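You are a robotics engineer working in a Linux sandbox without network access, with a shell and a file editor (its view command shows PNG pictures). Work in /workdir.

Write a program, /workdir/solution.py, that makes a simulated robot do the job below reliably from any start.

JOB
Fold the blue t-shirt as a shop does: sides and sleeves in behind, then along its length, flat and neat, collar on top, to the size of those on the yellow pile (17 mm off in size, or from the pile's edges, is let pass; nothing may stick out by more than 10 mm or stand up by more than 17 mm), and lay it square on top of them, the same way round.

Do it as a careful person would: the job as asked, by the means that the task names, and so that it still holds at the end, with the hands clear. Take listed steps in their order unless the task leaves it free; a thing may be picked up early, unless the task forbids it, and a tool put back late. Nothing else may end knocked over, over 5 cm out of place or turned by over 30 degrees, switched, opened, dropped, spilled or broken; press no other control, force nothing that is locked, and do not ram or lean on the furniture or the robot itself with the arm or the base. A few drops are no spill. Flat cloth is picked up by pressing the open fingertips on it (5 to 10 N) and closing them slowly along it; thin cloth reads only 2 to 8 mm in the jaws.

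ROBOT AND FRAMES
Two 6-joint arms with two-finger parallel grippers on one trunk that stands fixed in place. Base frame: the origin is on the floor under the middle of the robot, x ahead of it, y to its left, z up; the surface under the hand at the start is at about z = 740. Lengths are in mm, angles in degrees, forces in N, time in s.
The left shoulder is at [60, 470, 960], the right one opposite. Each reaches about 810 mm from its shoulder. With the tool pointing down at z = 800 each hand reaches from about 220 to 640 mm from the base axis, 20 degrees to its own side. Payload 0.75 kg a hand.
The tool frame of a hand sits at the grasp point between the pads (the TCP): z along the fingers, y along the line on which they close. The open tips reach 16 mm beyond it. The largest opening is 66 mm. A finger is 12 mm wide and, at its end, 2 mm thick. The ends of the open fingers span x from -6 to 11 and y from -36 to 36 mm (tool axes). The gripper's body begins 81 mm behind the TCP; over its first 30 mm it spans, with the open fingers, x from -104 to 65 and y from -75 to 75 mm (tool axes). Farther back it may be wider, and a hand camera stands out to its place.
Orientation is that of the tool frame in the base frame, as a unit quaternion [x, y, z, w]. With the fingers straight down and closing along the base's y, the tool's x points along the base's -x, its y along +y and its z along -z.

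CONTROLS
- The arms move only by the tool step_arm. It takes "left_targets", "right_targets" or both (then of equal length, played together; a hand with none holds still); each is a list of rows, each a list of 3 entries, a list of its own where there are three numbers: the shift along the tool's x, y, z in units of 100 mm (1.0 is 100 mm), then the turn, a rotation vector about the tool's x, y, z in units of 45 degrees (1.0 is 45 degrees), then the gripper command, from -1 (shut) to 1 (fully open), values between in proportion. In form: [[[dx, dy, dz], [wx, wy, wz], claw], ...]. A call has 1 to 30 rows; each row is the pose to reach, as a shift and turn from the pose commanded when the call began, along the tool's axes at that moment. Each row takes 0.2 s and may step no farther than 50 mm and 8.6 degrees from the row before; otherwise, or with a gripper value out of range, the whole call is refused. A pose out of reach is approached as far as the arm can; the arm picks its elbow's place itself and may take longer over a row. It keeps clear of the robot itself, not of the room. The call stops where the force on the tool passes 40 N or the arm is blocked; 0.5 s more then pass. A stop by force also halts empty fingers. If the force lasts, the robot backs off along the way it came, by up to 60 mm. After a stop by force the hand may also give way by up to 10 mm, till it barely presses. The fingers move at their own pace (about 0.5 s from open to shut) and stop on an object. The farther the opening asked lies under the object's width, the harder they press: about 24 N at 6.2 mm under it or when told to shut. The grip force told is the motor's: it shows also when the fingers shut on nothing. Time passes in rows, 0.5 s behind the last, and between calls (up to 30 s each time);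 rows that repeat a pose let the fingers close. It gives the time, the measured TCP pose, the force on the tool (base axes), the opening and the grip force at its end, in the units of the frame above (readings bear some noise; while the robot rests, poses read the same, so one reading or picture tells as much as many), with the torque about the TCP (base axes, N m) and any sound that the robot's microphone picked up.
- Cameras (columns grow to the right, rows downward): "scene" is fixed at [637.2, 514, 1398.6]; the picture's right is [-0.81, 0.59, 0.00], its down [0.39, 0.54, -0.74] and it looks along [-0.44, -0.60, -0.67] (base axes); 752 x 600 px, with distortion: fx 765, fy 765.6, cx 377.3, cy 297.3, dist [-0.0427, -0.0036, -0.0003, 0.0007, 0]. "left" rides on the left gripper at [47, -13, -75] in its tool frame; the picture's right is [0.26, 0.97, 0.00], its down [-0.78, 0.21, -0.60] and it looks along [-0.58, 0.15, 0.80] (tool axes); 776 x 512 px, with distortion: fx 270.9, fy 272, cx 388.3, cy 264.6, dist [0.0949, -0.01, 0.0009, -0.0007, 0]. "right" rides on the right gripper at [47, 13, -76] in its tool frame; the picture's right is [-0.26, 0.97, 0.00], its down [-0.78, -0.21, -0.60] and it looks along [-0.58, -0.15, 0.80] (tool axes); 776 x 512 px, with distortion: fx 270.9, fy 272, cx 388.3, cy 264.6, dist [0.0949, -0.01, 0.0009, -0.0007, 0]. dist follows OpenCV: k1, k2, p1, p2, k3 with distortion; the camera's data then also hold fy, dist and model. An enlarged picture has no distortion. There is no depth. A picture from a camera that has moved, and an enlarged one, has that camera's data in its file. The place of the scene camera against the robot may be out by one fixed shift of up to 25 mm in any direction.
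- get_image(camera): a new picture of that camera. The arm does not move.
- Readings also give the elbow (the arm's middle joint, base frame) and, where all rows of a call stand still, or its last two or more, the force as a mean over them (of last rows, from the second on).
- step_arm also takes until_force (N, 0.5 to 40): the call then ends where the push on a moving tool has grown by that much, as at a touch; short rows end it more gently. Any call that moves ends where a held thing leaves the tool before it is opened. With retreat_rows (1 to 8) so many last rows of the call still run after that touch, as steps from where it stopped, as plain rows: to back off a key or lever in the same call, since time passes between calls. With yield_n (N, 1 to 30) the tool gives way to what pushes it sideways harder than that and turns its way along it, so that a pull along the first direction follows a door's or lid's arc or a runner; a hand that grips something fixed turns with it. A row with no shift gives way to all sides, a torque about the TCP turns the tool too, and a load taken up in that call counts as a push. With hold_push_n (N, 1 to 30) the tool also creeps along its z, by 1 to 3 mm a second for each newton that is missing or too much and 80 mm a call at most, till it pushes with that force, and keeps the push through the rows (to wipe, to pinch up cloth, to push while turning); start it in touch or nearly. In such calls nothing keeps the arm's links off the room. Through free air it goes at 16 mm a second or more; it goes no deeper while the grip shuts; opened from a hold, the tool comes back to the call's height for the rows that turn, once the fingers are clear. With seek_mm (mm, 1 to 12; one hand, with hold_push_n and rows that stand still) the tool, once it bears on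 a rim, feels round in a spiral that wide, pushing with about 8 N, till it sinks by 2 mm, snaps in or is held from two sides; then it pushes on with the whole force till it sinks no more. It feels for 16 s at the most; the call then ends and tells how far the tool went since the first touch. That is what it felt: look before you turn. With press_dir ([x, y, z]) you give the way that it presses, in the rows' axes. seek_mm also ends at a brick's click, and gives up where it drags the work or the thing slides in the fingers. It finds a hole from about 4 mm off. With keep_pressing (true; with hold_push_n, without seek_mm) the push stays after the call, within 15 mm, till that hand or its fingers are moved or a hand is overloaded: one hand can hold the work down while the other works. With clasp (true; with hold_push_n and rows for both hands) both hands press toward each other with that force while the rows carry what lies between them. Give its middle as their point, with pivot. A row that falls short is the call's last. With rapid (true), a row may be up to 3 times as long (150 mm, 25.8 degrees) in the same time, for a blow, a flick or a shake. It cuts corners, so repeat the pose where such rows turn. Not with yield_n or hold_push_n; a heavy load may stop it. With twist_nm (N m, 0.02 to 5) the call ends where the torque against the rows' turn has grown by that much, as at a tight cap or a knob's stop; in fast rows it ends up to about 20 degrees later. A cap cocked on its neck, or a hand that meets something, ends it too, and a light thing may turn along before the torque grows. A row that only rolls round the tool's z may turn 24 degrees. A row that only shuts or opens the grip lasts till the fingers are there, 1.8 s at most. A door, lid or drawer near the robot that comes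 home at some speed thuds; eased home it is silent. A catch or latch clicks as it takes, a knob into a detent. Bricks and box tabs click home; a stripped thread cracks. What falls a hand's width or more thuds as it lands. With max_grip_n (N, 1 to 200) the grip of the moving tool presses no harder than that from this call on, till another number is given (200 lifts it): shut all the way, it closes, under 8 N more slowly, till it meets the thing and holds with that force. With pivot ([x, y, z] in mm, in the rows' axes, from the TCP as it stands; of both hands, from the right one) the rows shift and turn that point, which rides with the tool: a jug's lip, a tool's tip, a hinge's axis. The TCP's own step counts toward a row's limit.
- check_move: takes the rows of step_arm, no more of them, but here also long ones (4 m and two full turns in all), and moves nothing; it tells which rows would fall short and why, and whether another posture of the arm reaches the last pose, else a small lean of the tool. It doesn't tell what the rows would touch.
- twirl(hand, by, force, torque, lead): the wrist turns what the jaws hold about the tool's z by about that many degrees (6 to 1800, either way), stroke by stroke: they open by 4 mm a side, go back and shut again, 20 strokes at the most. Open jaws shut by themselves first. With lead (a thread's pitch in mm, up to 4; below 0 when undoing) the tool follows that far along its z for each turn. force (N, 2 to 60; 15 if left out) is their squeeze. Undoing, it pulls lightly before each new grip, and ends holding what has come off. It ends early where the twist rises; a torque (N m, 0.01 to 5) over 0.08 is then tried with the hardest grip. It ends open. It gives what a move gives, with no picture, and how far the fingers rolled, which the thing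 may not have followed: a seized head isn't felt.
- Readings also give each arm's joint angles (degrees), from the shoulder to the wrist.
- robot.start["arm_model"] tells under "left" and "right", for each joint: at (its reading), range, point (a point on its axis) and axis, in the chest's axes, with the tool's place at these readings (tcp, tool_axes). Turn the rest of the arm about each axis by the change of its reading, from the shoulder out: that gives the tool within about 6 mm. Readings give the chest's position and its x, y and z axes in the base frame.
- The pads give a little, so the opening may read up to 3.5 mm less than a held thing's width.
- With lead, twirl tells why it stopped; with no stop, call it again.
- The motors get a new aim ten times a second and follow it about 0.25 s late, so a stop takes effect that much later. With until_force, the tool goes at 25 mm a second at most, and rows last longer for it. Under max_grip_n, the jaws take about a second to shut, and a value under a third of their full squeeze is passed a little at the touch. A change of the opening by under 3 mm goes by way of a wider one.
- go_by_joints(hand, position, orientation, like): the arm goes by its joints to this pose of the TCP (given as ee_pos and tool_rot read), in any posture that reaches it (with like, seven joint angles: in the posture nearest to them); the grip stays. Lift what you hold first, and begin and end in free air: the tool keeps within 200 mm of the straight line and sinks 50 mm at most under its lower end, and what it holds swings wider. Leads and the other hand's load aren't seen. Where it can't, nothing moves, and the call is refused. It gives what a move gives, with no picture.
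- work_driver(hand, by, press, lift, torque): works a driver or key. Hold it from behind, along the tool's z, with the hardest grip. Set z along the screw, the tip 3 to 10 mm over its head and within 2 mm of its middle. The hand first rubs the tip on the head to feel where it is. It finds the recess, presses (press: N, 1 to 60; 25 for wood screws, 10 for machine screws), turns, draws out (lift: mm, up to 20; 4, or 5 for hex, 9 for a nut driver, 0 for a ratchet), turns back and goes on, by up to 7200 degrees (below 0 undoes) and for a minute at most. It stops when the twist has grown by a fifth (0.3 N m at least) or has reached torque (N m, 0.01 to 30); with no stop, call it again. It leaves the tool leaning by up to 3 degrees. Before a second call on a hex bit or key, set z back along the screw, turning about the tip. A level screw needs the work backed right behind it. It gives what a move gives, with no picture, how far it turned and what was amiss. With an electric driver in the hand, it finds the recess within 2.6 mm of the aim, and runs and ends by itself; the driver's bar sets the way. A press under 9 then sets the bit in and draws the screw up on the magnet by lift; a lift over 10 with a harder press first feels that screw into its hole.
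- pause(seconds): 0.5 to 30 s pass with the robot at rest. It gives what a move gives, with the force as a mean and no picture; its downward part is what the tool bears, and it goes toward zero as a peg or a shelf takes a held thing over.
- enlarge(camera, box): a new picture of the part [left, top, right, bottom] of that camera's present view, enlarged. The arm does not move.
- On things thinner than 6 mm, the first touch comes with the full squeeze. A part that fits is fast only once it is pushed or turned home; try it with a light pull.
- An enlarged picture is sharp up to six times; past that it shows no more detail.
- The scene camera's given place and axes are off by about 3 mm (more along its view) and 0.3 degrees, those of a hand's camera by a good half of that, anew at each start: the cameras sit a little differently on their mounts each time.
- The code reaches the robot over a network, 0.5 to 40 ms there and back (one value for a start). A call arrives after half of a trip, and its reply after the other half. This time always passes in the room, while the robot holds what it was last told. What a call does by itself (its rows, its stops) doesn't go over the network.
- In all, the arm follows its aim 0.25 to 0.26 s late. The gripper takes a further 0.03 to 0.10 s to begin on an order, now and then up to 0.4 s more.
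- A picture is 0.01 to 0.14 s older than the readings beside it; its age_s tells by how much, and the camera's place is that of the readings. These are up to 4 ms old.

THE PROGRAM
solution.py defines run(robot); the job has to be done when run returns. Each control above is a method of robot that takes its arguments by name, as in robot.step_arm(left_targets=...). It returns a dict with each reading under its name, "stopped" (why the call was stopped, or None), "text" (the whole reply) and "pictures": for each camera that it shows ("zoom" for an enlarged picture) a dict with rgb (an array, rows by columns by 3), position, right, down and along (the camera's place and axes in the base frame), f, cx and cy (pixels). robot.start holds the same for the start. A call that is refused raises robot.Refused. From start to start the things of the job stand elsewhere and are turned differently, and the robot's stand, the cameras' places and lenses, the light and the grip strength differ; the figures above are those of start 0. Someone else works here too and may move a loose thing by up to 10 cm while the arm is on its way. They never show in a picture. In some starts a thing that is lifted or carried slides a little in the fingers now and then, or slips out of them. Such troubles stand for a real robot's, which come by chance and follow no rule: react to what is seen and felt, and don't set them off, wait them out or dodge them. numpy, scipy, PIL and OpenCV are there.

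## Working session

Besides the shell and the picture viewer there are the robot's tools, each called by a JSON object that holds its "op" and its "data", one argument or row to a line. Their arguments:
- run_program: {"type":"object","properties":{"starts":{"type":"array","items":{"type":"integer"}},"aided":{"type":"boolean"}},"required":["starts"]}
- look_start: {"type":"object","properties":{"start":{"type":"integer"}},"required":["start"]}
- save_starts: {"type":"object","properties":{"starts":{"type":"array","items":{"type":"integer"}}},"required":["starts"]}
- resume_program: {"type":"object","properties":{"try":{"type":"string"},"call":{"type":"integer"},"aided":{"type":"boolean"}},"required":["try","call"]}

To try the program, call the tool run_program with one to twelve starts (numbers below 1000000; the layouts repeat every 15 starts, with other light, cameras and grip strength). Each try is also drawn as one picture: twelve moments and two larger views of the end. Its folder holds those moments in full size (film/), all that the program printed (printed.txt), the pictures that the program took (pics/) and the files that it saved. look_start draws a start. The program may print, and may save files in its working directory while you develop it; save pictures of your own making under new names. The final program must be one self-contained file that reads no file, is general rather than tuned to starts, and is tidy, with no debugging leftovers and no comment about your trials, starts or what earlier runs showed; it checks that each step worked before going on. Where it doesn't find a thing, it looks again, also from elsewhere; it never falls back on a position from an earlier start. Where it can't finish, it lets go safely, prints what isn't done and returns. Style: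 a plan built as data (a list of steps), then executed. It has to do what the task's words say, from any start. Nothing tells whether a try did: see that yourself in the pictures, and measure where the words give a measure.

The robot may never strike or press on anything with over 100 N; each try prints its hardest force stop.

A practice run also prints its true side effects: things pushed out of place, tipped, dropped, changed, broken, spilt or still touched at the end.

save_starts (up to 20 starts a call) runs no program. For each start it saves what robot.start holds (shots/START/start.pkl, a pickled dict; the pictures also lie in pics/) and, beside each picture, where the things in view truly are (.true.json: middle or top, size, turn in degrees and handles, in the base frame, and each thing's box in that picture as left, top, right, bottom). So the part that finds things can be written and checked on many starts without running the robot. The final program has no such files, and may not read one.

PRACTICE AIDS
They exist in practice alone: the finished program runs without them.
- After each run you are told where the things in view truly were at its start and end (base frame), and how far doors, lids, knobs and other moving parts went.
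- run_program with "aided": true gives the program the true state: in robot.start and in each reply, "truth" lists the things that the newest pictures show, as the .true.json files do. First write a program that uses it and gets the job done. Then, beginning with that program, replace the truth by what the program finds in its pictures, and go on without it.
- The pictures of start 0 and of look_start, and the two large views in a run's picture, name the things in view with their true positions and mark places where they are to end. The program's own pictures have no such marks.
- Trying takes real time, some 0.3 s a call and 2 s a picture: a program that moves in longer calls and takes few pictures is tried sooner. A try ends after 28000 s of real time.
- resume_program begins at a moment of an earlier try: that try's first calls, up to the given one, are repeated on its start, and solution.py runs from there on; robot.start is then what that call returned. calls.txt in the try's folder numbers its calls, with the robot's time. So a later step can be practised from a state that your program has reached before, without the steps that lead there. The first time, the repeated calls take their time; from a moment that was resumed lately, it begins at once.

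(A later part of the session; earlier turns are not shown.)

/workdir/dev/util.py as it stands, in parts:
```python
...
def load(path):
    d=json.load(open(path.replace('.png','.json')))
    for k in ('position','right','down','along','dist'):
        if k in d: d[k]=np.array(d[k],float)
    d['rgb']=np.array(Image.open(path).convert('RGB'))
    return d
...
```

```bash
cd /workdir; cat src/c_vision.py src/d_skills.py
```

```text
# ---------------------------------------------------------------- seeing

class View:
    """A hand camera's picture with the camera's true pose."""

    def __init__(self, hand, picture, joints, zero):
        self.hand, self.joints, self.rgb = hand, joints, picture["rgb"]
        self.lens = np.array([[picture["f"], 0, picture["cx"]], [0, picture["fy"], picture["cy"]], [0, 0, 1]])
        self.dist = np.array(picture["dist"], float)
        point, axes = forward(hand, joints)
        self.mount = (axes.T @ (picture["position"] - point),
                      axes.T @ np.column_stack([picture["right"], picture["down"], picture["along"]]))
        self.locate(zero)
        self.red, self.green, self.blue = np.log(cv2.GaussianBlur(np.float32(self.rgb), (0, 0), 1) + 6).transpose(2, 0, 1)

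    def locate(self, zero):
        point, axes = forward(self.hand, self.joints + zero)
        self.position, self.axes = point + axes @ self.mount[0], axes @ self.mount[1]

    def sight(self, pixels):
        """Pixels as (x, y, 1) in the camera's axes."""
        flat = cv2.undistortPointsIter(np.reshape(pixels, (-1, 1, 2)).astype(float), self.lens, self.dist,
                                       None, None, (3, 30, 1e-7)).reshape(-1, 2)
        return np.column_stack([flat, np.ones(len(flat))])

    def rays(self, pixels):
        rays = self.sight(pixels) @ self.axes.T
        return rays / np.linalg.norm(rays, axis=1, keepdims=True)

    def unhidden(self, x, y):
        """Whether the open fingers leave this line of sight free."""
        x = x * SIDE[self.hand]
        one = (y > -0.37 - 0.06 * x) & (x < -0.28) & (x < -0.396 - 0.58 * y)
        two = (x > 0.265 + 0.22 * y) & (y > -0.3375 + 0.45 * x)
        return ~(one | two)

    def project(self, points):
        """Columns and rows of points, and whether the picture shows them."""
        local = (points - self.position) @ self.axes
        depth = np.maximum(local[..., 2], 1e-3)
        x, y = np.clip(local[..., 0] / depth, -3, 3), np.clip(local[..., 1] / depth, -3, 3)
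        k1, k2, p1, p2, _ = self.dist
        r2 = x * x + y * y
        gain = 1 + k1 * r2 + k2 * r2 * r2
        column = (x * gain + 2 * p1 * x * y + p2 * (r2 + 2 * x * x)) * self.lens[0, 0] + self.lens[0, 2]
        row = (y * gain + p1 * (r2 + 2 * y * y) + 2 * p2 * x * y) * self.lens[1, 1] + self.lens[1, 2]
        rows, columns = self.rgb.shape[:2]
        inside = (column > 1) & (column < columns - 2) & (row > 1) & (row < rows - 2) & (r2 < 3.5)
        return column, row, inside & self.unhidden(x, y)

    def sample(self, layer, points):
        column, row, shown = self.project(points)
        return ndimage.map_coordinates(np.float32(layer), [row, column], order=1), shown

    def cloth(self):
        return grown(self.blue - self.red > 0.55, self.blue - self.red > 0.25)

    def yellow(self):
        return (np.minimum(self.red, self.green) - self.blue > 0.6) & (self.red - self.green < 0.45)

    def straight_edges(self):
        """For each straight edge of the room, the normal of its plane through the camera, scaled by its length."""
        grey = np.log(cv2.GaussianBlur(np.float32(self.rgb).mean(2), (0, 0), 1) / 12 + 1) * 80
        finder = cv2.createLineSegmentDetector(cv2.LSD_REFINE_STD, 0.8, 0.6, 1.0)
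        found = finder.detect(np.uint8(np.clip(grey, 0, 255)))[0]
        if found is None:
            return np.zeros((0, 3))
        ends = found.reshape(-1, 2, 2)
        first, last = self.sight(ends[:, 0]), self.sight(ends[:, 1])
        keep = (np.linalg.norm(ends[:, 0] - ends[:, 1], axis=1) > 25) & self.unhidden(*((first + last) / 2).T[:2])
        first, last = (p / np.linalg.norm(p, axis=1, keepdims=True) for p in (first, last))
        return np.cross(first, last)[keep]


def grown(seed, within, least=30):
    labels, count = ndimage.label(within)
    good = np.bincount(labels[seed & within], minlength=count + 1) > least
    return good[labels]


def joint_zeros(views):
    """The joints' zero errors that make the room's edges level, upright and square to the robot."""
    edges = [view.straight_edges() for view in views]
    size = np.linalg.norm(np.vstack(edges), axis=1)

    def slants(zero):
        normals, levers = [], []
        for view, found in zip(views, edges):
            view.locate(zero)
            normals.append(found @ view.axes.T)
            levers.append(np.cross(joint_axes(view.joints + zero)[None], normals[-1][:, None]))
        return np.vstack(normals) / size[:, None], np.radians(np.vstack(levers)) / size[:, None, None]

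    normals, levers = slants(np.zeros(6))
    wrists = np.array(list(itertools.product(np.arange(-9, 9.1, 1.5), repeat=3)))
    slant = np.abs(normals + np.einsum("gj,njk->gnk", wrists, levers[:, 3:])).min(2)
    zero = np.r_[0, 0, 0, wrists[(np.exp(-(slant / 0.02) ** 2) @ size).argmax()]]
    prior = np.diag(1 / np.array([0.5, 0.5, 0.5, 3, 3, 3]) ** 2)
    for _ in range(12):
        normals, levers = slants(zero)
        each, axis = np.arange(len(size)), np.abs(normals).argmin(1)
        slant, lever = normals[each, axis], levers[each, :, axis]
        weight = np.exp(-(slant / 0.015) ** 2) / (0.008 ** 2 + (0.002 / size) ** 2)
        zero = zero - np.linalg.solve((lever.T * weight) @ lever + prior, (lever.T * weight) @ slant + prior @ zero)
    slants(zero)
    return zero


CELL = 2.0
GRID = np.stack(np.meshgrid(np.arange(170, 760, CELL), np.arange(-640, 580, CELL), indexing="ij"), -1)


def from_above(views, layer, z):
    """A layer of the pictures as a map of the level z; near and steep views count most. Unseen cells are NaN."""
    points = np.dstack([GRID, np.full(GRID.shape[:2], z)])
    total, weights = np.zeros(GRID.shape[:2]), np.zeros(GRID.shape[:2])
    for view in views:
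        value, shown = view.sample(layer(view), points)
        distance = np.linalg.norm(points - view.position, axis=-1)
        weight = shown * ((view.position[2] - z) / distance) ** 8 / distance ** 2
        total, weights = total + weight * value, weights + weight
    return total / np.where(weights > 0, weights, np.nan)


def largest(mask, least=400):
    labels, _ = ndimage.label(ndimage.binary_opening(mask, iterations=1))
    sizes = np.bincount(labels.ravel(), minlength=2)[1:]
    return ndimage.binary_fill_holes(labels == 1 + sizes.argmax()) if sizes.max() >= least else None


def shirt_map(views, z=TABLE + 6):
    mask = largest(from_above(views, View.cloth, z) > 0.5)
    if mask is None:
        raise Setback("the blue shirt is not in sight")
    return mask


def print_area(views, mask):
    """Square millimetres of the boat print that show on the shirt."""
    printed = from_above(views, lambda view: view.red - view.blue > 0.7, TABLE + 6) > 0.5
    near = ndimage.binary_erosion(ndimage.binary_closing(mask, iterations=16), iterations=2)
    return (printed & near).sum() * CELL ** 2


def outermost(points, direction, depth=6):
    """The tip of an outline in a direction."""
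    reach = points @ direction
    middle = points[reach > reach.max() - depth].mean(0)
    return middle + (reach.max() - middle @ direction) * direction


def free_lane(views):
    """The y of the middle of the widest stretch of bare table."""
    warmth = from_above(views, lambda view: view.red - view.blue, TABLE + 15)
    bright = from_above(views, lambda view: view.green, TABLE + 15)
    table = np.nanmedian(warmth[bright > np.nanpercentile(bright, 70)])
    things = ndimage.binary_opening(warmth > table + 0.33, iterations=2) & (GRID[..., 0] > 250) & (GRID[..., 0] < 610)
    ys = np.r_[GRID[0, 0, 1], GRID[0, things.sum(0) > 4, 1]]
    widest = np.diff(ys).argmax()
    log('lane', ys[widest], ys[widest + 1])  #dbg
    return max((ys[widest] + ys[widest + 1]) / 2, ys[widest + 1] - 260)


def hanging_cloth(views, holder):
    """Points under the holding hand that are cloth in all the views."""
    across, down = np.arange(-130, 131, 4.0), np.arange(-600, -100, 4.0)
    points = holder + np.stack(np.meshgrid(across, across, down, indexing="ij"), -1).reshape(-1, 3)
    points = points[points[:, 2] > TABLE + 40]
    for view in views:
        value, shown = view.sample(view.cloth(), points)
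        points = points[shown & (value > 0.5)]
    if len(points) < 30:
        raise Setback("no cloth is seen hanging from the hand")
    return points


def lowest(points):
    bottom = np.sort(points[:, 2])[3]
    return at(np.median(points[points[:, 2] < bottom + 13], axis=0), bottom)


# ---------------------------------------------------------------- skills

def mirrored(hand, x, y, z):
    return np.array([x, SIDE[hand] * y, z], float)


def rest_pose(hand):
    return mirrored(hand, 330, 300, 1100), tool()


def overlook(arms, lane):
    """Pictures of the table round the lane from both hands."""
    views = []
    for x, lean in ((385, 10), (290, 0)):
        points = {hand: mirrored(hand, x, max(SIDE[hand] * lane + 170, 130), 1180) for hand in HANDS}
        arms.swing({hand: (point, leaned(hand, point, tool(-20 * SIDE[hand], lean))) for hand, point in points.items()},
                   jaws=OPEN)
        views += [arms.look(hand) for hand in HANDS]
    return views


def fingertips(arms, hand):
    point, axes = arms.pose(hand)
    return point + FINGERTIP * axes[:, 2]


def shut(arms, hands, rows=5):
    """Close the jaws slowly; whether each hand has got cloth."""
    arms.play({hand: [(arms.sent[hand] + arms.zero[hand], arms.jaws[hand] * max(0.0, 1 - row / rows))
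                      for row in range(1, rows + 2)] for hand in hands})
    return all(arms.holds(hand) for hand in hands)


def pinch(arms, grips, refine=None, press=True):
    """Pinch flat cloth. grips: {hand: (spot for the fingertips, tool axes, opening)}.

    refine(hand, view, spot) gives a better spot from a close look.
    """
    spots = {hand: np.array(grip[0], float) for hand, grip in grips.items()}
    arms.swing({hand: (spot - FINGERTIP * axes[:, 2] + 75 * UP, axes) for hand, (spot, axes, _) in grips.items()},
               jaws=OPEN)
    arms.shift({hand: -35 * UP for hand in grips}, 120)
    if refine:
        spots = {hand: at(refine(hand, arms.look(hand), spot[:2]), spot[2]) for hand, spot in spots.items()}
    misses = {hand: spots[hand] + 40 * UP - fingertips(arms, hand) for hand in grips}
    arms.shift({hand: miss + 15 * UP for hand, miss in misses.items()}, jaws={h: g[2] for h, g in grips.items()})
    arms.shift({hand: -51 * UP for hand in grips}, 120)
    for _ in range(9 if press else 0):
        loose = [hand for hand in grips if arms.lift_force(hand) < 5 or fingertips(arms, hand)[2] > spots[hand][2] + 20]
        if not loose:
            break
        arms.shift({hand: -4 * UP for hand in loose})
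    log('pinch miss', {h: fingertips(arms, h) - spots[h] for h in grips})  #dbg
    return shut(arms, list(grips))


def let_go(arms, hands, opening=28):
    """Open a little and draw the fingers straight back, then up."""
    arms.shift({hand: 2 * UP for hand in hands}, 5, jaws=opening, ease=False)
    back = {hand: -35 * arms.aim(hand)[1][:, 2] for hand in hands}
    arms.trace([arms.shifted(back), arms.shifted({hand: 2 * back[hand] + 40 * UP for hand in hands})], 150)


def check_hold(arms, hands=HANDS):
    if not all(arms.holds(hand) for hand in hands):
        raise Setback("the cloth slipped out of the fingers")


def abreast(x, y, z, spacing, yaw, least=0):
    """Poses of both hands side by side, turned towards each other by yaw."""
    points = {hand: np.array([x, y + SIDE[hand] * spacing / 2, z]) for hand in HANDS}
    return {hand: (point, leaned(hand, point, tool(-yaw * SIDE[hand]), least)) for hand, point in points.items()}


def carrying(hand, grip, upright, least=0):
    """The pose that holds pinched cloth at a point, leaned no more than needed."""
    axes = leaned(hand, grip - GRIP_DEPTH * upright[:, 2] / 2, upright, least)
    return grip - GRIP_DEPTH * axes[:, 2], axes


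def level_pose(hand, point, lean=80):
    return point, tool(bearing(hand, point), lean)


def hang(arms, holder):
    """Hold the shirt up high by one hand, the other out of its way."""
    free = OTHER[holder]
    arms.swing({holder: level_pose(holder, mirrored(holder, 420, 20, 1390), 86),
                free: level_pose(free, mirrored(free, 400, 290, 1020), 70)},
               jaws={holder: SHUT, free: OPEN}, rest=4)
    check_hold(arms, [holder])


def grab_lowest(arms, holder):
    """Take the hanging shirt's lowest tip with the free hand; gives the length of cloth between the hands."""
    hand = OTHER[holder]

    def before(target):
        point, axes = level_pose(hand, target)
        return point - 140 * axes[:, 2] - 10 * UP, axes

    arms.swing({hand: before(at(arms.place(holder), 925))}, jaws=OPEN)
    for _ in range(3):
        top, front = arms.place(holder), arms.look(hand)
        points = hanging_cloth([front], top)
        tip = lowest(points[np.abs((points - top)[:, :2] @ heading(bearing(hand, top))) < 12])
        if tip[2] < 955 or top[2] < 1180:
            break
        arms.swing({holder: level_pose(holder, at(top, max(1170, top[2] + 915 - tip[2])))}, 150, rest=2)
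    aside = at(tip + mirrored(hand, 10, 240, 0), max(tip[2], 850) + 65)
    arms.swing({hand: (aside, tool(bearing(hand, aside) - 38 * SIDE[hand], 78))})
    side = arms.look(hand)
    tip = lowest(hanging_cloth([front, side], top))
    log('tip', tip)  #dbg
    if tip[2] < 845:
        raise Setback("the tip hangs too low to be taken")
    arms.swing({hand: before(tip + 16 * UP)}, jaws=OPEN)
    tip = lowest(hanging_cloth([side, arms.look(hand)], top))
    log('tip', tip)  #dbg
    axes = arms.aim(hand)[1]
    target = tip + 16 * UP + 6 * axes[:, 2] + arms.aim(hand)[0] - arms.place(hand)
    arms.trace([{hand: (target - 70 * axes[:, 2], axes)}, {hand: (target, axes)}], 130)
    if shut(arms, [hand], 3):
        return length(arms.place(hand) - top)
    arms.shift({hand: -110 * axes[:, 2]}, jaws=OPEN)
    return None


def closer_tip(outward, inside, radius=36):
    """A refine for pinch: the spot so far inside the tip of the cloth that points outward."""
    def refine(hand, view, spot):
        direction = heading(outward[hand])
        span = np.arange(-radius, radius + 1.0)
        offsets = np.stack(np.meshgrid(span, span), -1).reshape(-1, 2)
        points = spot + inside * direction + offsets[np.linalg.norm(offsets, axis=1) < radius]
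        value, _ = view.sample(view.cloth(), np.column_stack([points, np.full(len(points), TABLE + 5)]))
        if (value > 0.5).sum() < 40:
            return spot
        log('closer', hand, outermost(points[value > 0.5], direction) - inside * direction - spot)  #dbg
        return outermost(points[value > 0.5], direction) - inside * direction
    return refine
```

```bash
cd /workdir; cat src/e_steps.py src/f_plan.py dev/p.py dev/q1.py dev/q2.py; cat dev/last.sh dev/resume.py
```

```text
# ---------------------------------------------------------------- steps

class Job:
    """What the steps hand on to one another."""

    def __init__(self, robot):
        self.arms = Arms(robot)
        self.lane = 0.0
        self.first_pinch = None
        self.holder = None
        self.held_by_tip = False
        self.hem_hand = None
        self.span = None

    @property
    def centre(self):
        return float(np.clip(self.lane - 35, -140, 0))

    @property
    def middle(self):
        """The part of the lane where both hands reach the far corners."""
        return float(np.clip(self.lane, -170, 60))


def calibrate(job):
    arms, views = job.arms, {hand: [] for hand in HANDS}
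    for hand in HANDS:
        arms.take_aim(hand)
    for x, y, z, yaw, lean in ((330, 300, 1100, 0, 0), (420, 340, 1130, 65, 45), (400, 300, 1000, 20, 15),
                               (330, 260, 970, -65, 15), (330, 280, 1100, -95, 30)):
        arms.swing({hand: (mirrored(hand, x, y, z), tool(SIDE[hand] * yaw, lean)) for hand in HANDS}, jaws=OPEN)
        for hand in HANDS:
            views[hand].append(arms.look(hand))
    for hand in HANDS:
        arms.zero[hand] = joint_zeros(views[hand])
    job.lane = free_lane(views["left"] + views["right"])
    log('zero', arms.zero, 'lane', job.lane)  #dbg


def lift(job, hand):
    """Raise one hand with its cloth towards the middle of the lane."""
    arms = job.arms
    above = at((arms.place(hand)[:2] + (440, job.middle / 2)) / 2, 1080)
    arms.trace([arms.shifted({hand: 70 * UP}), {hand: (above, leaned(hand, above, tool(bearing(hand, above)), 30))}])


def pick_up(job):
    arms = job.arms
    if job.first_pinch:
        (hand, spot), heights, job.first_pinch = job.first_pinch, [TABLE], None
    else:
        views = overlook(arms, job.lane)
        depth = ndimage.distance_transform_edt(shirt_map(views, TABLE + 25))
        inner = GRID[depth > 0.6 * depth.max()]
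        spot = inner[np.linalg.norm(inner - (400, 0), axis=1).argmin()]
        hand, heights = "left" if spot[1] > 0 else "right", [TABLE + 25, TABLE]
    arms.swing({OTHER[hand]: rest_pose(OTHER[hand])})
    for z in heights:
        if pinch(arms, {hand: (at(spot, z), pinch_axes(hand, at(spot, z)), 50)}, press=z == TABLE):
            break
    check_hold(arms, [hand])
    lift(job, hand)
    job.holder, job.held_by_tip, job.hem_hand = hand, False, None


def take_diagonal(job):
    """From tip to lowest tip, until the hands hold a hem corner and the opposite sleeve."""
    arms = job.arms
    for _ in range(7):
        hang(arms, job.holder)
        span = grab_lowest(arms, job.holder)
        log('span', span)  #dbg
        if span is None:
            continue
        points = {hand: np.array([470, job.middle / 2 + SIDE[hand] * max(span - 50, 240) / 2, 1230]) for hand in HANDS}
        arms.swing({hand: (point, leaned(hand, point, tool(bearing(hand, point)), 40)) for hand, point in points.items()})
        check_hold(arms)
        if job.held_by_tip and span > 440:
            job.span = span
            return
        arms.shift({job.holder: 20 * UP}, 40, jaws=OPEN)
        job.holder, job.held_by_tip, job.hem_hand = OTHER[job.holder], True, None
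    raise Setback("the shirt does not hang out to its full length")


def take_sleeves(job):
    """Lay the loose sleeve on the table and change the hem corner for it: it lies on that corner's side."""
    arms = job.arms

    def station(x, z):
        return abreast(x, job.middle, z, job.span - 10, 50 if x > 450 else 70, 15 if x > 450 else 0)

    arms.trace([station(520, 1140)], rest=3)
    arms.trace([station(515, 1080), station(400, 920), station(325, 860), station(285, 835)], 160)
    check_hold(arms)
    hand = job.hem_hand or job.holder
    let_go(arms, [hand])
    point = np.array([400, job.middle + SIDE[hand] * 200, 1150])
    arms.swing({hand: (point, leaned(hand, point, tool(-25 * SIDE[hand], 12)))}, jaws=OPEN)
    view = arms.look(hand)
    points = GRID[shirt_map([view])]
    points = points[SIDE[hand] * (points[:, 1] - job.middle) > -170]
    tip = outermost(points, heading(0), 12)
    log('far tip', hand, tip - (0, job.middle))  #dbg
    if SIDE[hand] * (tip[1] - job.middle) < 0:
        job.holder = job.hem_hand = OTHER[hand]
        lift(job, job.holder)
        return take_diagonal
    tip = outermost(points, heading(15 * SIDE[hand]))
    outward = angle_of(tip - points[np.linalg.norm(points - tip, axis=1) < 50].mean(0))
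    spot = at(tip - 14 * heading(outward), TABLE)
    pinch(arms, {hand: (spot, pinch_axes(hand, spot, outward, 1.5), 44)})
    check_hold(arms)
    arms.shift({hand: 80 * UP for hand in HANDS})


def lay_by_sleeves(job):
    """Spread the hem out, away from the robot."""
    arms = job.arms

    def station(x, z):
        return abreast(x, job.middle, z, 400, 50 if x > 450 else 70, 15 if x > 450 else 0)

    arms.trace([station(430, 1100), station(515, 1170)], rest=4)
    arms.trace([station(510, 1100), station(380, 935), station(315, 870), station(280, 825)], 160)
    check_hold(arms)
    let_go(arms, HANDS)


def take_hem(job):
    """Pinch both hem corners, provided that the front lies down; else begin again with the hands changed over."""
    arms = job.arms
    views = overlook(arms, job.middle)
    mask = shirt_map(views)
    points = GRID[mask]
    points = points[points[:, 0] > points[:, 0].max() - 130]
    corners = {hand: outermost(points, heading(40 * SIDE[hand])) for hand in HANDS}
    across, middle = corners["left"] - corners["right"], (corners["left"] + corners["right"]) / 2
    ahead = angle_of(across) - 90
    log('hem', corners, length(across), ahead, 'print', print_area(views, mask))  #dbg
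    if not 270 < length(across) < 350 or abs(ahead) > 30:
        raise Setback("the hem does not lie spread out")
    if print_area(views, mask) > 250:
        hand = "left" if middle[1] > 0 else "right"
        job.first_pinch = hand, middle - 70 * heading(ahead) - 100 * heading(ahead + 90 * SIDE[hand])
        return pick_up
    outward = {hand: ahead + 45 * SIDE[hand] for hand in HANDS}
    spots = {hand: at(corners[hand] - 6 * heading(outward[hand]), TABLE) for hand in HANDS}
    pinch(arms, {hand: (spots[hand], pinch_axes(hand, spots[hand], outward[hand]), 34) for hand in HANDS},
          closer_tip(outward, 6))
    check_hold(arms)
    job.span = length(fingertips(arms, "left") - fingertips(arms, "right"))
    arms.shift({hand: 70 * UP for hand in HANDS})


def lay_by_hem(job):
    """Draw the shirt flat, front down, with its collar at the table's near edge."""
    arms = job.arms

    def station(x, height):
        return abreast(x, job.centre, TABLE + 32 + height, job.span + 10, 60 if x < 500 else 45)

    arms.trace([station(440, 250), station(300, 470), station(215, 470)], rest=4)
    peek(arms, 'hang')  #dbg
    arms.trace([station(x, height) for x, height in P['lay']], 140)
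    check_hold(arms)
    let_go(arms, HANDS)


def fold_sleeve(job, hand):
    arms = job.arms
    points = GRID[shirt_map(overlook(arms, job.centre))]
    top = points[:, 0].min()
    if hand == "left":
        job.line = np.mean(np.percentile(points[points[:, 0] < top + 25, 1], [2, 98]))
    tip = outermost(points[np.abs(points[:, 0] - top - P['sx']) < 10], heading(90 * SIDE[hand]), 4)
    outward = 90 * SIDE[hand]
    spot = at(tip - 8 * heading(outward), TABLE)
    log('sleeve', hand, top, job.line, tip)  #dbg
    pinch(arms, {hand: (spot, pinch_axes(hand, spot, outward), 44)})
    check_hold(arms, [hand])
    axes = arms.aim(hand)[1]
    fold = job.line + SIDE[hand] * P['fold']
    reach = abs(spot[1] - fold)
    path = [(0.85, 0.35), (0.3, 0.75), (-0.3, 0.65), (-0.8, 0.3), (-1, 0.14)]
    arms.trace([{hand: carrying(hand, np.array([spot[0], fold + SIDE[hand] * reach * a, TABLE + 18 + reach * b]), axes)}
                for a, b in path], 120)
    peek(arms, 'sleeve')  #dbg
    let_go(arms, [hand])


def fold_left_sleeve(job):
    return fold_sleeve(job, "left")


def fold_right_sleeve(job):
    return fold_sleeve(job, "right")


def fold_hem(job):
    """Bring the hem over to the collar."""
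    arms = job.arms
    points = GRID[shirt_map(overlook(arms, job.centre))]
    top = points[:, 0].min()
    line = np.mean(np.percentile(points[points[:, 0] < top + 70, 1], [2, 98]))
    spots = {hand: at(outermost(points[np.abs(points[:, 1] - line - SIDE[hand] * P['hy']) < 8], heading(0)) - (10, 0), TABLE)
             for hand in HANDS}
    log('hem', top, line, spots)  #dbg
    pinch(arms, {hand: (spots[hand], pinch_axes(hand, spots[hand], 30 * SIDE[hand]), 44) for hand in HANDS})
    check_hold(arms)

    def station(x, aside, height, lean=25, yaw=60):
        return {hand: carrying(hand, np.array([top + x, line + SIDE[hand] * aside, TABLE + 18 + height]),
                               tool(-yaw * SIDE[hand]), lean) for hand in HANDS}

    for part in P['hem']:  #dbg
        arms.trace([station(*s) for s in part], 100); peek(arms, part[-1])  #dbg
    let_go(arms, HANDS)


def take_packet(job):
    arms = job.arms
    views = overlook(arms, job.centre)
    peek(arms, 'end')  #dbg

# ---------------------------------------------------------------- plan

PLAN = [
    ("find the joints' errors and the free part of the table", calibrate),
    ("pick the shirt up", pick_up),
    ("hold it by a hem corner and the opposite sleeve", take_diagonal),
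    ("hold it by both sleeves", take_sleeves),
    ("spread the hem out", lay_by_sleeves),
    ("hold it by both hem corners", take_hem),
    ("lay it flat, front down", lay_by_hem),
    ("fold the left side and sleeve in", fold_left_sleeve),
    ("fold the right side and sleeve in", fold_right_sleeve),
    ("fold it along its length", fold_hem),
    ("hold the packet by its collar end", take_packet),
]
MOST_STEPS = 70


def recover(job):
    """After a setback: the step to go on with."""
    arms = job.arms
    holding = [hand for hand in HANDS if arms.holds(hand)]
    free = [hand for hand in HANDS if hand not in holding[:1]]
    let_go(arms, free, OPEN)
    arms.swing({hand: rest_pose(hand) for hand in free})
    if not holding:
        return pick_up
    job.holder, job.held_by_tip, job.hem_hand = holding[0], False, None
    lift(job, job.holder)
    return take_diagonal


def run(robot):
    job = Job(robot)
    actions = [action for _, action in PLAN]
    index = 0
    if 'RESUME' in globals(): index = RESUME(job, actions)  #dbg
    for _ in range(MOST_STEPS):
        name, action = PLAN[index]
        log('=====', action.__name__, 'call', robot._n, 't', job.arms.reading.get('time'))  #dbg
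        pickle.dump(({k: v for k, v in vars(job).items() if k != 'arms'}, dict({k: getattr(job.arms, k) for k in ('zero', 'sent', 'jaws')}, reading={k: v for k, v in job.arms.reading.items() if k != 'pictures'}), action.__name__), open('state_%d.pkl' % robot._n, 'wb'))  #dbg
        if action.__name__ in globals().get('STOP_AT', ()): return  #dbg
        try:
            again = action(job)
        except Setback as setback:
            print(f"{name}: {setback}")
            log('SETBACK', setback)  #dbg
            job.setbacks = getattr(job, 'setbacks', 0) + 1  #dbg
            if job.setbacks > globals().get('SETBACKS', 0): return  #dbg
            again = recover(job)
        index = actions.index(again) if again else index + 1
        if index == len(PLAN):
            log('===== end call', robot._n)  #dbg
            return
P.update(lay=[(212,385),(300,350),(450,225),(580,95),(655,8)],sx=115,fold=97,hy=110)
P['hem']=[[(385,105,45,40,50),(320,85,115,35,10)],[(235,68,175,30,-50)],[(140,62,140,25,-95)],[(45,62,45,25,-95)]]
def fold_flaps(job):
    arms = job.arms
    for hand, roll, end in (("left", 0, 22), ("right", 75, 0)):
        points = GRID[shirt_map(overlook(arms, job.centre))]
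        top = points[:, 0].min()
        line = np.mean(np.percentile(points[points[:, 0] < top + 70, 1], [2, 98]))
        points = points[points[:, 0] > points[:, 0].max() - 90]
        tip = outermost(points, heading(55 * SIDE[hand]))
        outward = angle_of(tip - points[np.linalg.norm(points - tip, axis=1) < 50].mean(0))
        spot = at(tip - 10 * heading(outward), TABLE)
        log('hem', top, line, spot, outward)
        pinch(arms, {hand: (spot, pinch_axes(hand, spot, outward), 44)})
        check_hold(arms, [hand])
        axes = arms.aim(hand)[1]
        st = []
        for aside, h, part in ((135, 30, 0), (95, 55, .4), (50, 45, .8), (end, 22, 1)):
            p, a = carrying(hand, np.array([620, line + SIDE[hand] * aside, TABLE + 18 + h]), axes)
            st.append({hand: (p, a @ about(2, SIDE[hand] * roll * part))})
        arms.trace(st, 100); peek(arms, hand)
        let_go(arms, [hand])
PLAN.insert(-2, ('x', fold_flaps))
P['hy']=50
P['hem']=[[(385,52,30,45,42),(300,52,105,40,45),(205,52,175,30,55)],[(110,52,100,25,60)],[(35,52,30,25,60)]]
P['hem']=[[(380,50,25,45,42),(320,50,70,45,45),(240,50,100,45,50)],[(150,50,80,45,60)],[(90,50,50,45,62)],[(50,50,25,45,65)]]
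def peek(arms, tag):
    T = [t for t in arms.robot.get_image(camera='scene').get('truth') or [] if t['name'].startswith('blue')]
    log('peek', tag, [fingertips(arms, h).round() for h in HANDS], *[[t[k] for k in ('own_corners', 'neck', 'top_z')] for t in T])
def sideways(hand, yaw, lean, roll):
    return tool(-SIDE[hand] * yaw, lean) @ about(2, SIDE[hand] * roll)

def lower_tip(point, axes, opening):
    return point + FINGERTIP * axes[:, 2] - np.sign(axes[2, 1]) * (opening / 2 + 2) * axes[:, 1]

def scoop(arms, edges, axes, depth, opening=60):
    inward = {h: at(axes[h][:2, 2] / length(axes[h][:2, 2]), 0) for h in edges}
    def poses(along, up):
        return {h: (edges[h] + along * inward[h] + up * UP - lower_tip(0, axes[h], opening), axes[h]) for h in edges}
    arms.swing(poses(-25, 80), jaws=opening)
    arms.trace([poses(-18, 35)], 120)
    miss = {h: poses(-18, 35)[h][0] - arms.place(h) for h in edges}
    log('miss', miss)
    def fixed(along, up):
        return {h: (p + miss[h], a) for h, (p, a) in poses(along, up).items()}
    arms.trace([fixed(-16, -5)], 50)
    arms.trace([fixed(depth, -5)], 60)
    log('scoop', {h: lower_tip(*arms.pose(h), opening) - edges[h] for h in edges}); peek(arms, 'scooped')
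    return shut(arms, list(edges))

def side_edges(points, x):
    row = points[np.abs(points[:, 0] - x) < 8, 1]
    return {h: np.array([x, SIDE[h] * np.percentile(SIDE[h] * row, 99), TABLE]) for h in HANDS}

def held(hand, tips, axes):
    return tips - FINGERTIP * axes[:, 2], axes

def fold_hem(job):
    arms = job.arms
    points = GRID[shirt_map(overlook(arms, job.centre), TABLE + 12)]
    top, hem = points[:, 0].min(), points[:, 0].max()
    line = np.mean(np.percentile(points[points[:, 0] < top + 70, 1], [2, 98]))
    edges = side_edges(points, hem - P['s'])
    log('hem', top, hem, line, edges)
    scoop(arms, edges, {h: sideways(h, 72, 52, -90) for h in HANDS}, P['d1'])
    log('widths', [arms.reading[h + '_width'] for h in HANDS])
    check_hold(arms)
    half = (fingertips(arms, 'left') - fingertips(arms, 'right'))[1] / 2 + P['taut']
    start, end = hem - P['s'], top + P['s'] + P['short']
    def station(a):
        part = a / 180
        x, z = (start + end) / 2 + (start - end) / 2 * heading(a)[0], TABLE + 28 + 18 * part + P['h1'] * heading(a)[1]
        return {h: held(h, np.array([x, line + SIDE[h] * half, z]), sideways(h, 72 + 10 * part, 52 - 18 * part, -90 + 170 * part)) for h in HANDS}
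    for part in ((25, 50, 75, 100), (125, 150, 165, 180)):
        arms.trace([station(a) for a in part], 100); peek(arms, part[-1])
    let_go(arms, HANDS, 36)

def flip_packet(job):
    arms = job.arms
    points = GRID[shirt_map(overlook(arms, job.centre), TABLE + 15)]
    peek(arms, 'packet')
    top, fold = points[:, 0].min(), points[:, 0].max()
    edges = side_edges(points, top + P['s2'])
    line = (edges['left'][1] + edges['right'][1]) / 2
    log('packet', top, fold, edges)
    if P.get('stop'): return
    scoop(arms, edges, {h: sideways(h, 80, 45, -90) for h in HANDS}, P['d2'], OPEN)
    log('widths', [arms.reading[h + '_width'] for h in HANDS])
    check_hold(arms)
    half = (fingertips(arms, 'left') - fingertips(arms, 'right'))[1] / 2 + P['taut']
    def station(x, z, a):
        return {h: held(h, np.array([x, line + SIDE[h] * half, TABLE + z]), sideways(h, 80, 45, -90 - a)) for h in HANDS}
    for part in P['flip']:
        arms.trace([station(*s) for s in part], 100); peek(arms, part[-1])
    let_go(arms, HANDS, 44)
    overlook(arms, job.centre); peek(arms, 'flipped')
PLAN[-2:] = [('x', fold_hem), ('y', flip_packet)]
P.update(s=55, d1=8, taut=6, short=38, h1=115, s2=70, d2=14,
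  flip=[[(305,60,15),(340,130,50),(370,190,90)],[(385,150,115),(440,105,145)],[(490,60,170),(515,40,180)]])
#!/bin/bash
# last.sh STEP scene-idx hand-idx [z]
cd /workdir; rm -f view/a.png; R=${R:-$(ls runs | tail -1)}; echo $R
dev/sl.sh $R $1 | grep -v "^left_\|^right_\|joints allow\|^chest" | sed 's/\. *\]/]/g; s/\.,/,/g; s/  */ /g; s/(\[/[/g; s/\])/]/g; s/, /,/g'
[ -n "$2" ] && python3 dev/sc.py $R "$2" "$3" $4
"python3 dev/resume.py RUN CALL(state number) [STEP] [python lines...] : builds solution.py that goes on from that state"
import sys,base64,subprocess,pickle
run,n=sys.argv[1:3]; raw=open(f'/workdir/runs/{run}/state_{n}.pkl','rb').read()
step=sys.argv[3] if len(sys.argv)>3 and sys.argv[3]!='-' else pickle.loads(raw)[2]
open('/workdir/dev/_r.py','w').write(f'''
import base64
STATE=pickle.loads(base64.b64decode({base64.b64encode(raw)!r}))
def RESUME(job,actions):
    vars(job).update(STATE[0]); vars(job.arms).update(STATE[1]); job.setbacks=0
    return [a.__name__ for a in actions].index({step!r})
_run=run
def run(robot):
    robot.start=STATE[1]['reading']; _run(robot)
'''+'\n'.join(open(a).read() if a.endswith('.py') else a for a in sys.argv[4:])+'\n')
subprocess.run(['python3','/workdir/build.py','/workdir/dev/_r.py']); tm=pickle.loads(raw)[1]['reading']['time']; print('resume',run,'call',[l.split()[0] for l in open(f'/workdir/runs/{run}/calls.txt') if l.split()[0].isdigit() and abs(float(l.split()[1])-tm)<.11],step)
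```

```bash
cd /workdir; sed -n '/===== flip_packet/,$p' runs/051_start7/log.txt | cut -c1-260 | grep -v "look " | head -40; ls shots | head -30; python3 - <<'E'
import json,glob
for s in range(15):
    T={}
    for f in glob.glob(f'/workdir/shots/{s}/pics/*.true.json'):
        d=json.load(open(f)); d=d if isinstance(d,list) else d.get('things',d)
        for t in d: T[t['name']]=t
    print(s,[(k[:14],[round(v) for v in (t.get('middle') or t.get('top'))[:2]],round(t.get('turn',0) or 0)) for k,t in T.items()])
E
```

```text
===== flip_packet call 19 t 323.4
  t=328.1 r=107 #20 l [ 385.  138. 1180.] err [  0.1  -5.1 -16.8] rot 2 w 64.4 F [-0.8, 0.3, -2.5] q [-48.  12.  54.   5.  94. -27.]
  t=328.1 r=107 #20 r [ 385. -202. 1180.] err [-2.3  1.2 -6.6] rot 2 w 64.3 F [-3.7, -3.3, -4.0] q [ 41.  12.  51.  -4. 108.  20.]
  truth {'own_corners': [[282.0, -68.0, 756.0], [291.0, 51.0, 767.0], [319.0, 27.0, 754.0], [339.0, -51.0, 768.0]], 'neck': [237.0, -13.0, 742.0], 'lies_open': 0.28, 'top_z': 804.0}
  truth {'own_corners': [[282.0, -68.0, 756.0], [291.0, 51.0, 767.0], [319.0, 27.0, 754.0], [339.0, -51.0, 768.0]], 'neck': [237.0, -13.0, 742.0], 'lies_open': 0.28, 'top_z': 804.0}
  t=329.7 r=109 #23 l [ 290.  138. 1180.] err [  5.9  -2.6 -14.5] rot 2 w 64.4 F [1.1, -0.2, -2.5] q [-55.  11.  52.   0. 111. -35.]
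  t=329.7 r=109 #23 r [ 290. -202. 1180.] err [ 5.6  2.6 -7.4] rot 1 w 64.3 F [4.8, 4.6, 4.5] q [ 49.   4.  62.   0. 115.  29.]
  truth {'own_corners': [[282.0, -68.0, 756.0], [291.0, 51.0, 767.0], [319.0, 27.0, 754.0], [339.0, -51.0, 768.0]], 'neck': [237.0, -13.0, 742.0], 'lies_open': 0.28, 'top_z': 804.0}
  truth {'own_corners': [[282.0, -68.0, 756.0], [291.0, 51.0, 767.0], [319.0, 27.0, 754.0], [339.0, -51.0, 768.0]], 'neck': [237.0, -13.0, 742.0], 'lies_open': 0.28, 'top_z': 804.0}
peek packet [array([ 297.,  135., 1150.]), array([ 295., -200., 1157.])] [[[282.0, -68.0, 756.0], [291.0, 51.0, 767.0], [319.0, 27.0, 754.0], [339.0, -51.0, 768.0]], [237.0, -13.0, 742.0], 804.0]
packet 222.0 456.0 {'left': array([292. ,  61.8, 740. ]), 'right': array([ 292., -110.,  740.])}
  t=334.6 r=115 #27 l [295.  70. 861.] err [ 3.6  1.5 -3.6] rot 1 w 64.4 F [1.1, -0.5, 1.2] q [ -56.   15.  128.   36.  -14. -104.]
  t=334.6 r=115 #27 r [ 293. -119.  860.] err [-1.7  0.3 -3.8] rot 1 w 64.3 F [0.2, 1.1, 0.8] q [ 47.  11. 135. -63. -23. 126.]
  t=336.3 r=116 #28 l [292.  65. 813.] err [-5.9  3.2 -8.9] rot 1 w 64.4 F [-2.6, 2.6, 2.2] q [ -53.   24.  125.   56.  -21. -123.]
  t=336.3 r=116 #28 r [ 291. -114.  811.] err [-5.3 -3.7 -6.7] rot 1 w 64.3 F [-2.8, -2.6, 1.9] q [ 46.  21. 132. -63. -26. 125.]
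miss {'left': array([ 4.7, -2. ,  7.4]), 'right': array([5.3, 3.7, 6.7])}
  t=338.1 r=120 #29 l [296.  62. 778.] err [-5.6  2.6 -5.1] rot 1 w 64.4 F [-2.1, 2.3, 2.8] q [ -52.   31.  122.   55.  -24. -122.]
  t=338.1 r=120 #29 r [ 297. -109.  778.] err [-5.6 -4.9 -0.9] rot 1 w 64.3 F [-8.8, -12.1, 17.5] q [ 46.  28. 130. -55. -29. 116.]
  t=339.2 r=124 #30 l [302.  32. 780.] err [-7.8 29.  -6.4] rot 3 w 64.3 F [4.0, -4.6, -1.8] q [ -55.   33.  117.   51.  -21. -121.]
  t=339.2 r=124 #30 r [302. -79. 778.] err [-10.2 -33.7  -0.8] rot 2 w 64.3 F [-0.3, -0.3, 1.2] q [ 49.  30. 124. -56. -26. 121.]
STOP time: 339.2
left_ee_pos: [290.6, 59.5, 773.6]
left_tool_rot: [-0.063, 0.926, -0.371, 0.031]
left_ft_force: [4.0, -4.6, -1.8]
left_ft_torque: [0.0, -0.08, -0.01]
left_width: 64.3
left_grip_force: 0.1
left_joint angles: [52.6, 31.5, 0.0, 121.2, -58.2, -23.0, 123.5]
left_elbow: [186.0, 305.2, 1185.0]
right_ee_pos: [299.8, -111.3, 781.8]
right_tool_rot: [0.124, 0.914, 0.385, 0.025]
right_ft_force: [-0.3, -0.3, 1.2]
right_ft_torque: [-0.05, -0.03, -0.04]
right_width: 64.3
right_grip_force: 0.0
right_joint angles: [46.1, 27.2, 0.0, 130.4, -52.9, -28.5, 119.2]
right_elbow: [192.0, -333.1, 1200.0]
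left joints allow a turn about the tool's z of: [180.0, -50.0]
right joints allow a turn about the tool's z of: [50.0, -190.0]
chest position: [-0.1, 0.0, 959.7]
0
1
10
11
12
13
14
2
3
4
5
6
7
8
9Traceback (most recent call last):
  File "<stdin>", line 7, in <module>
TypeError: 'NoneType' object is not subscriptable
```

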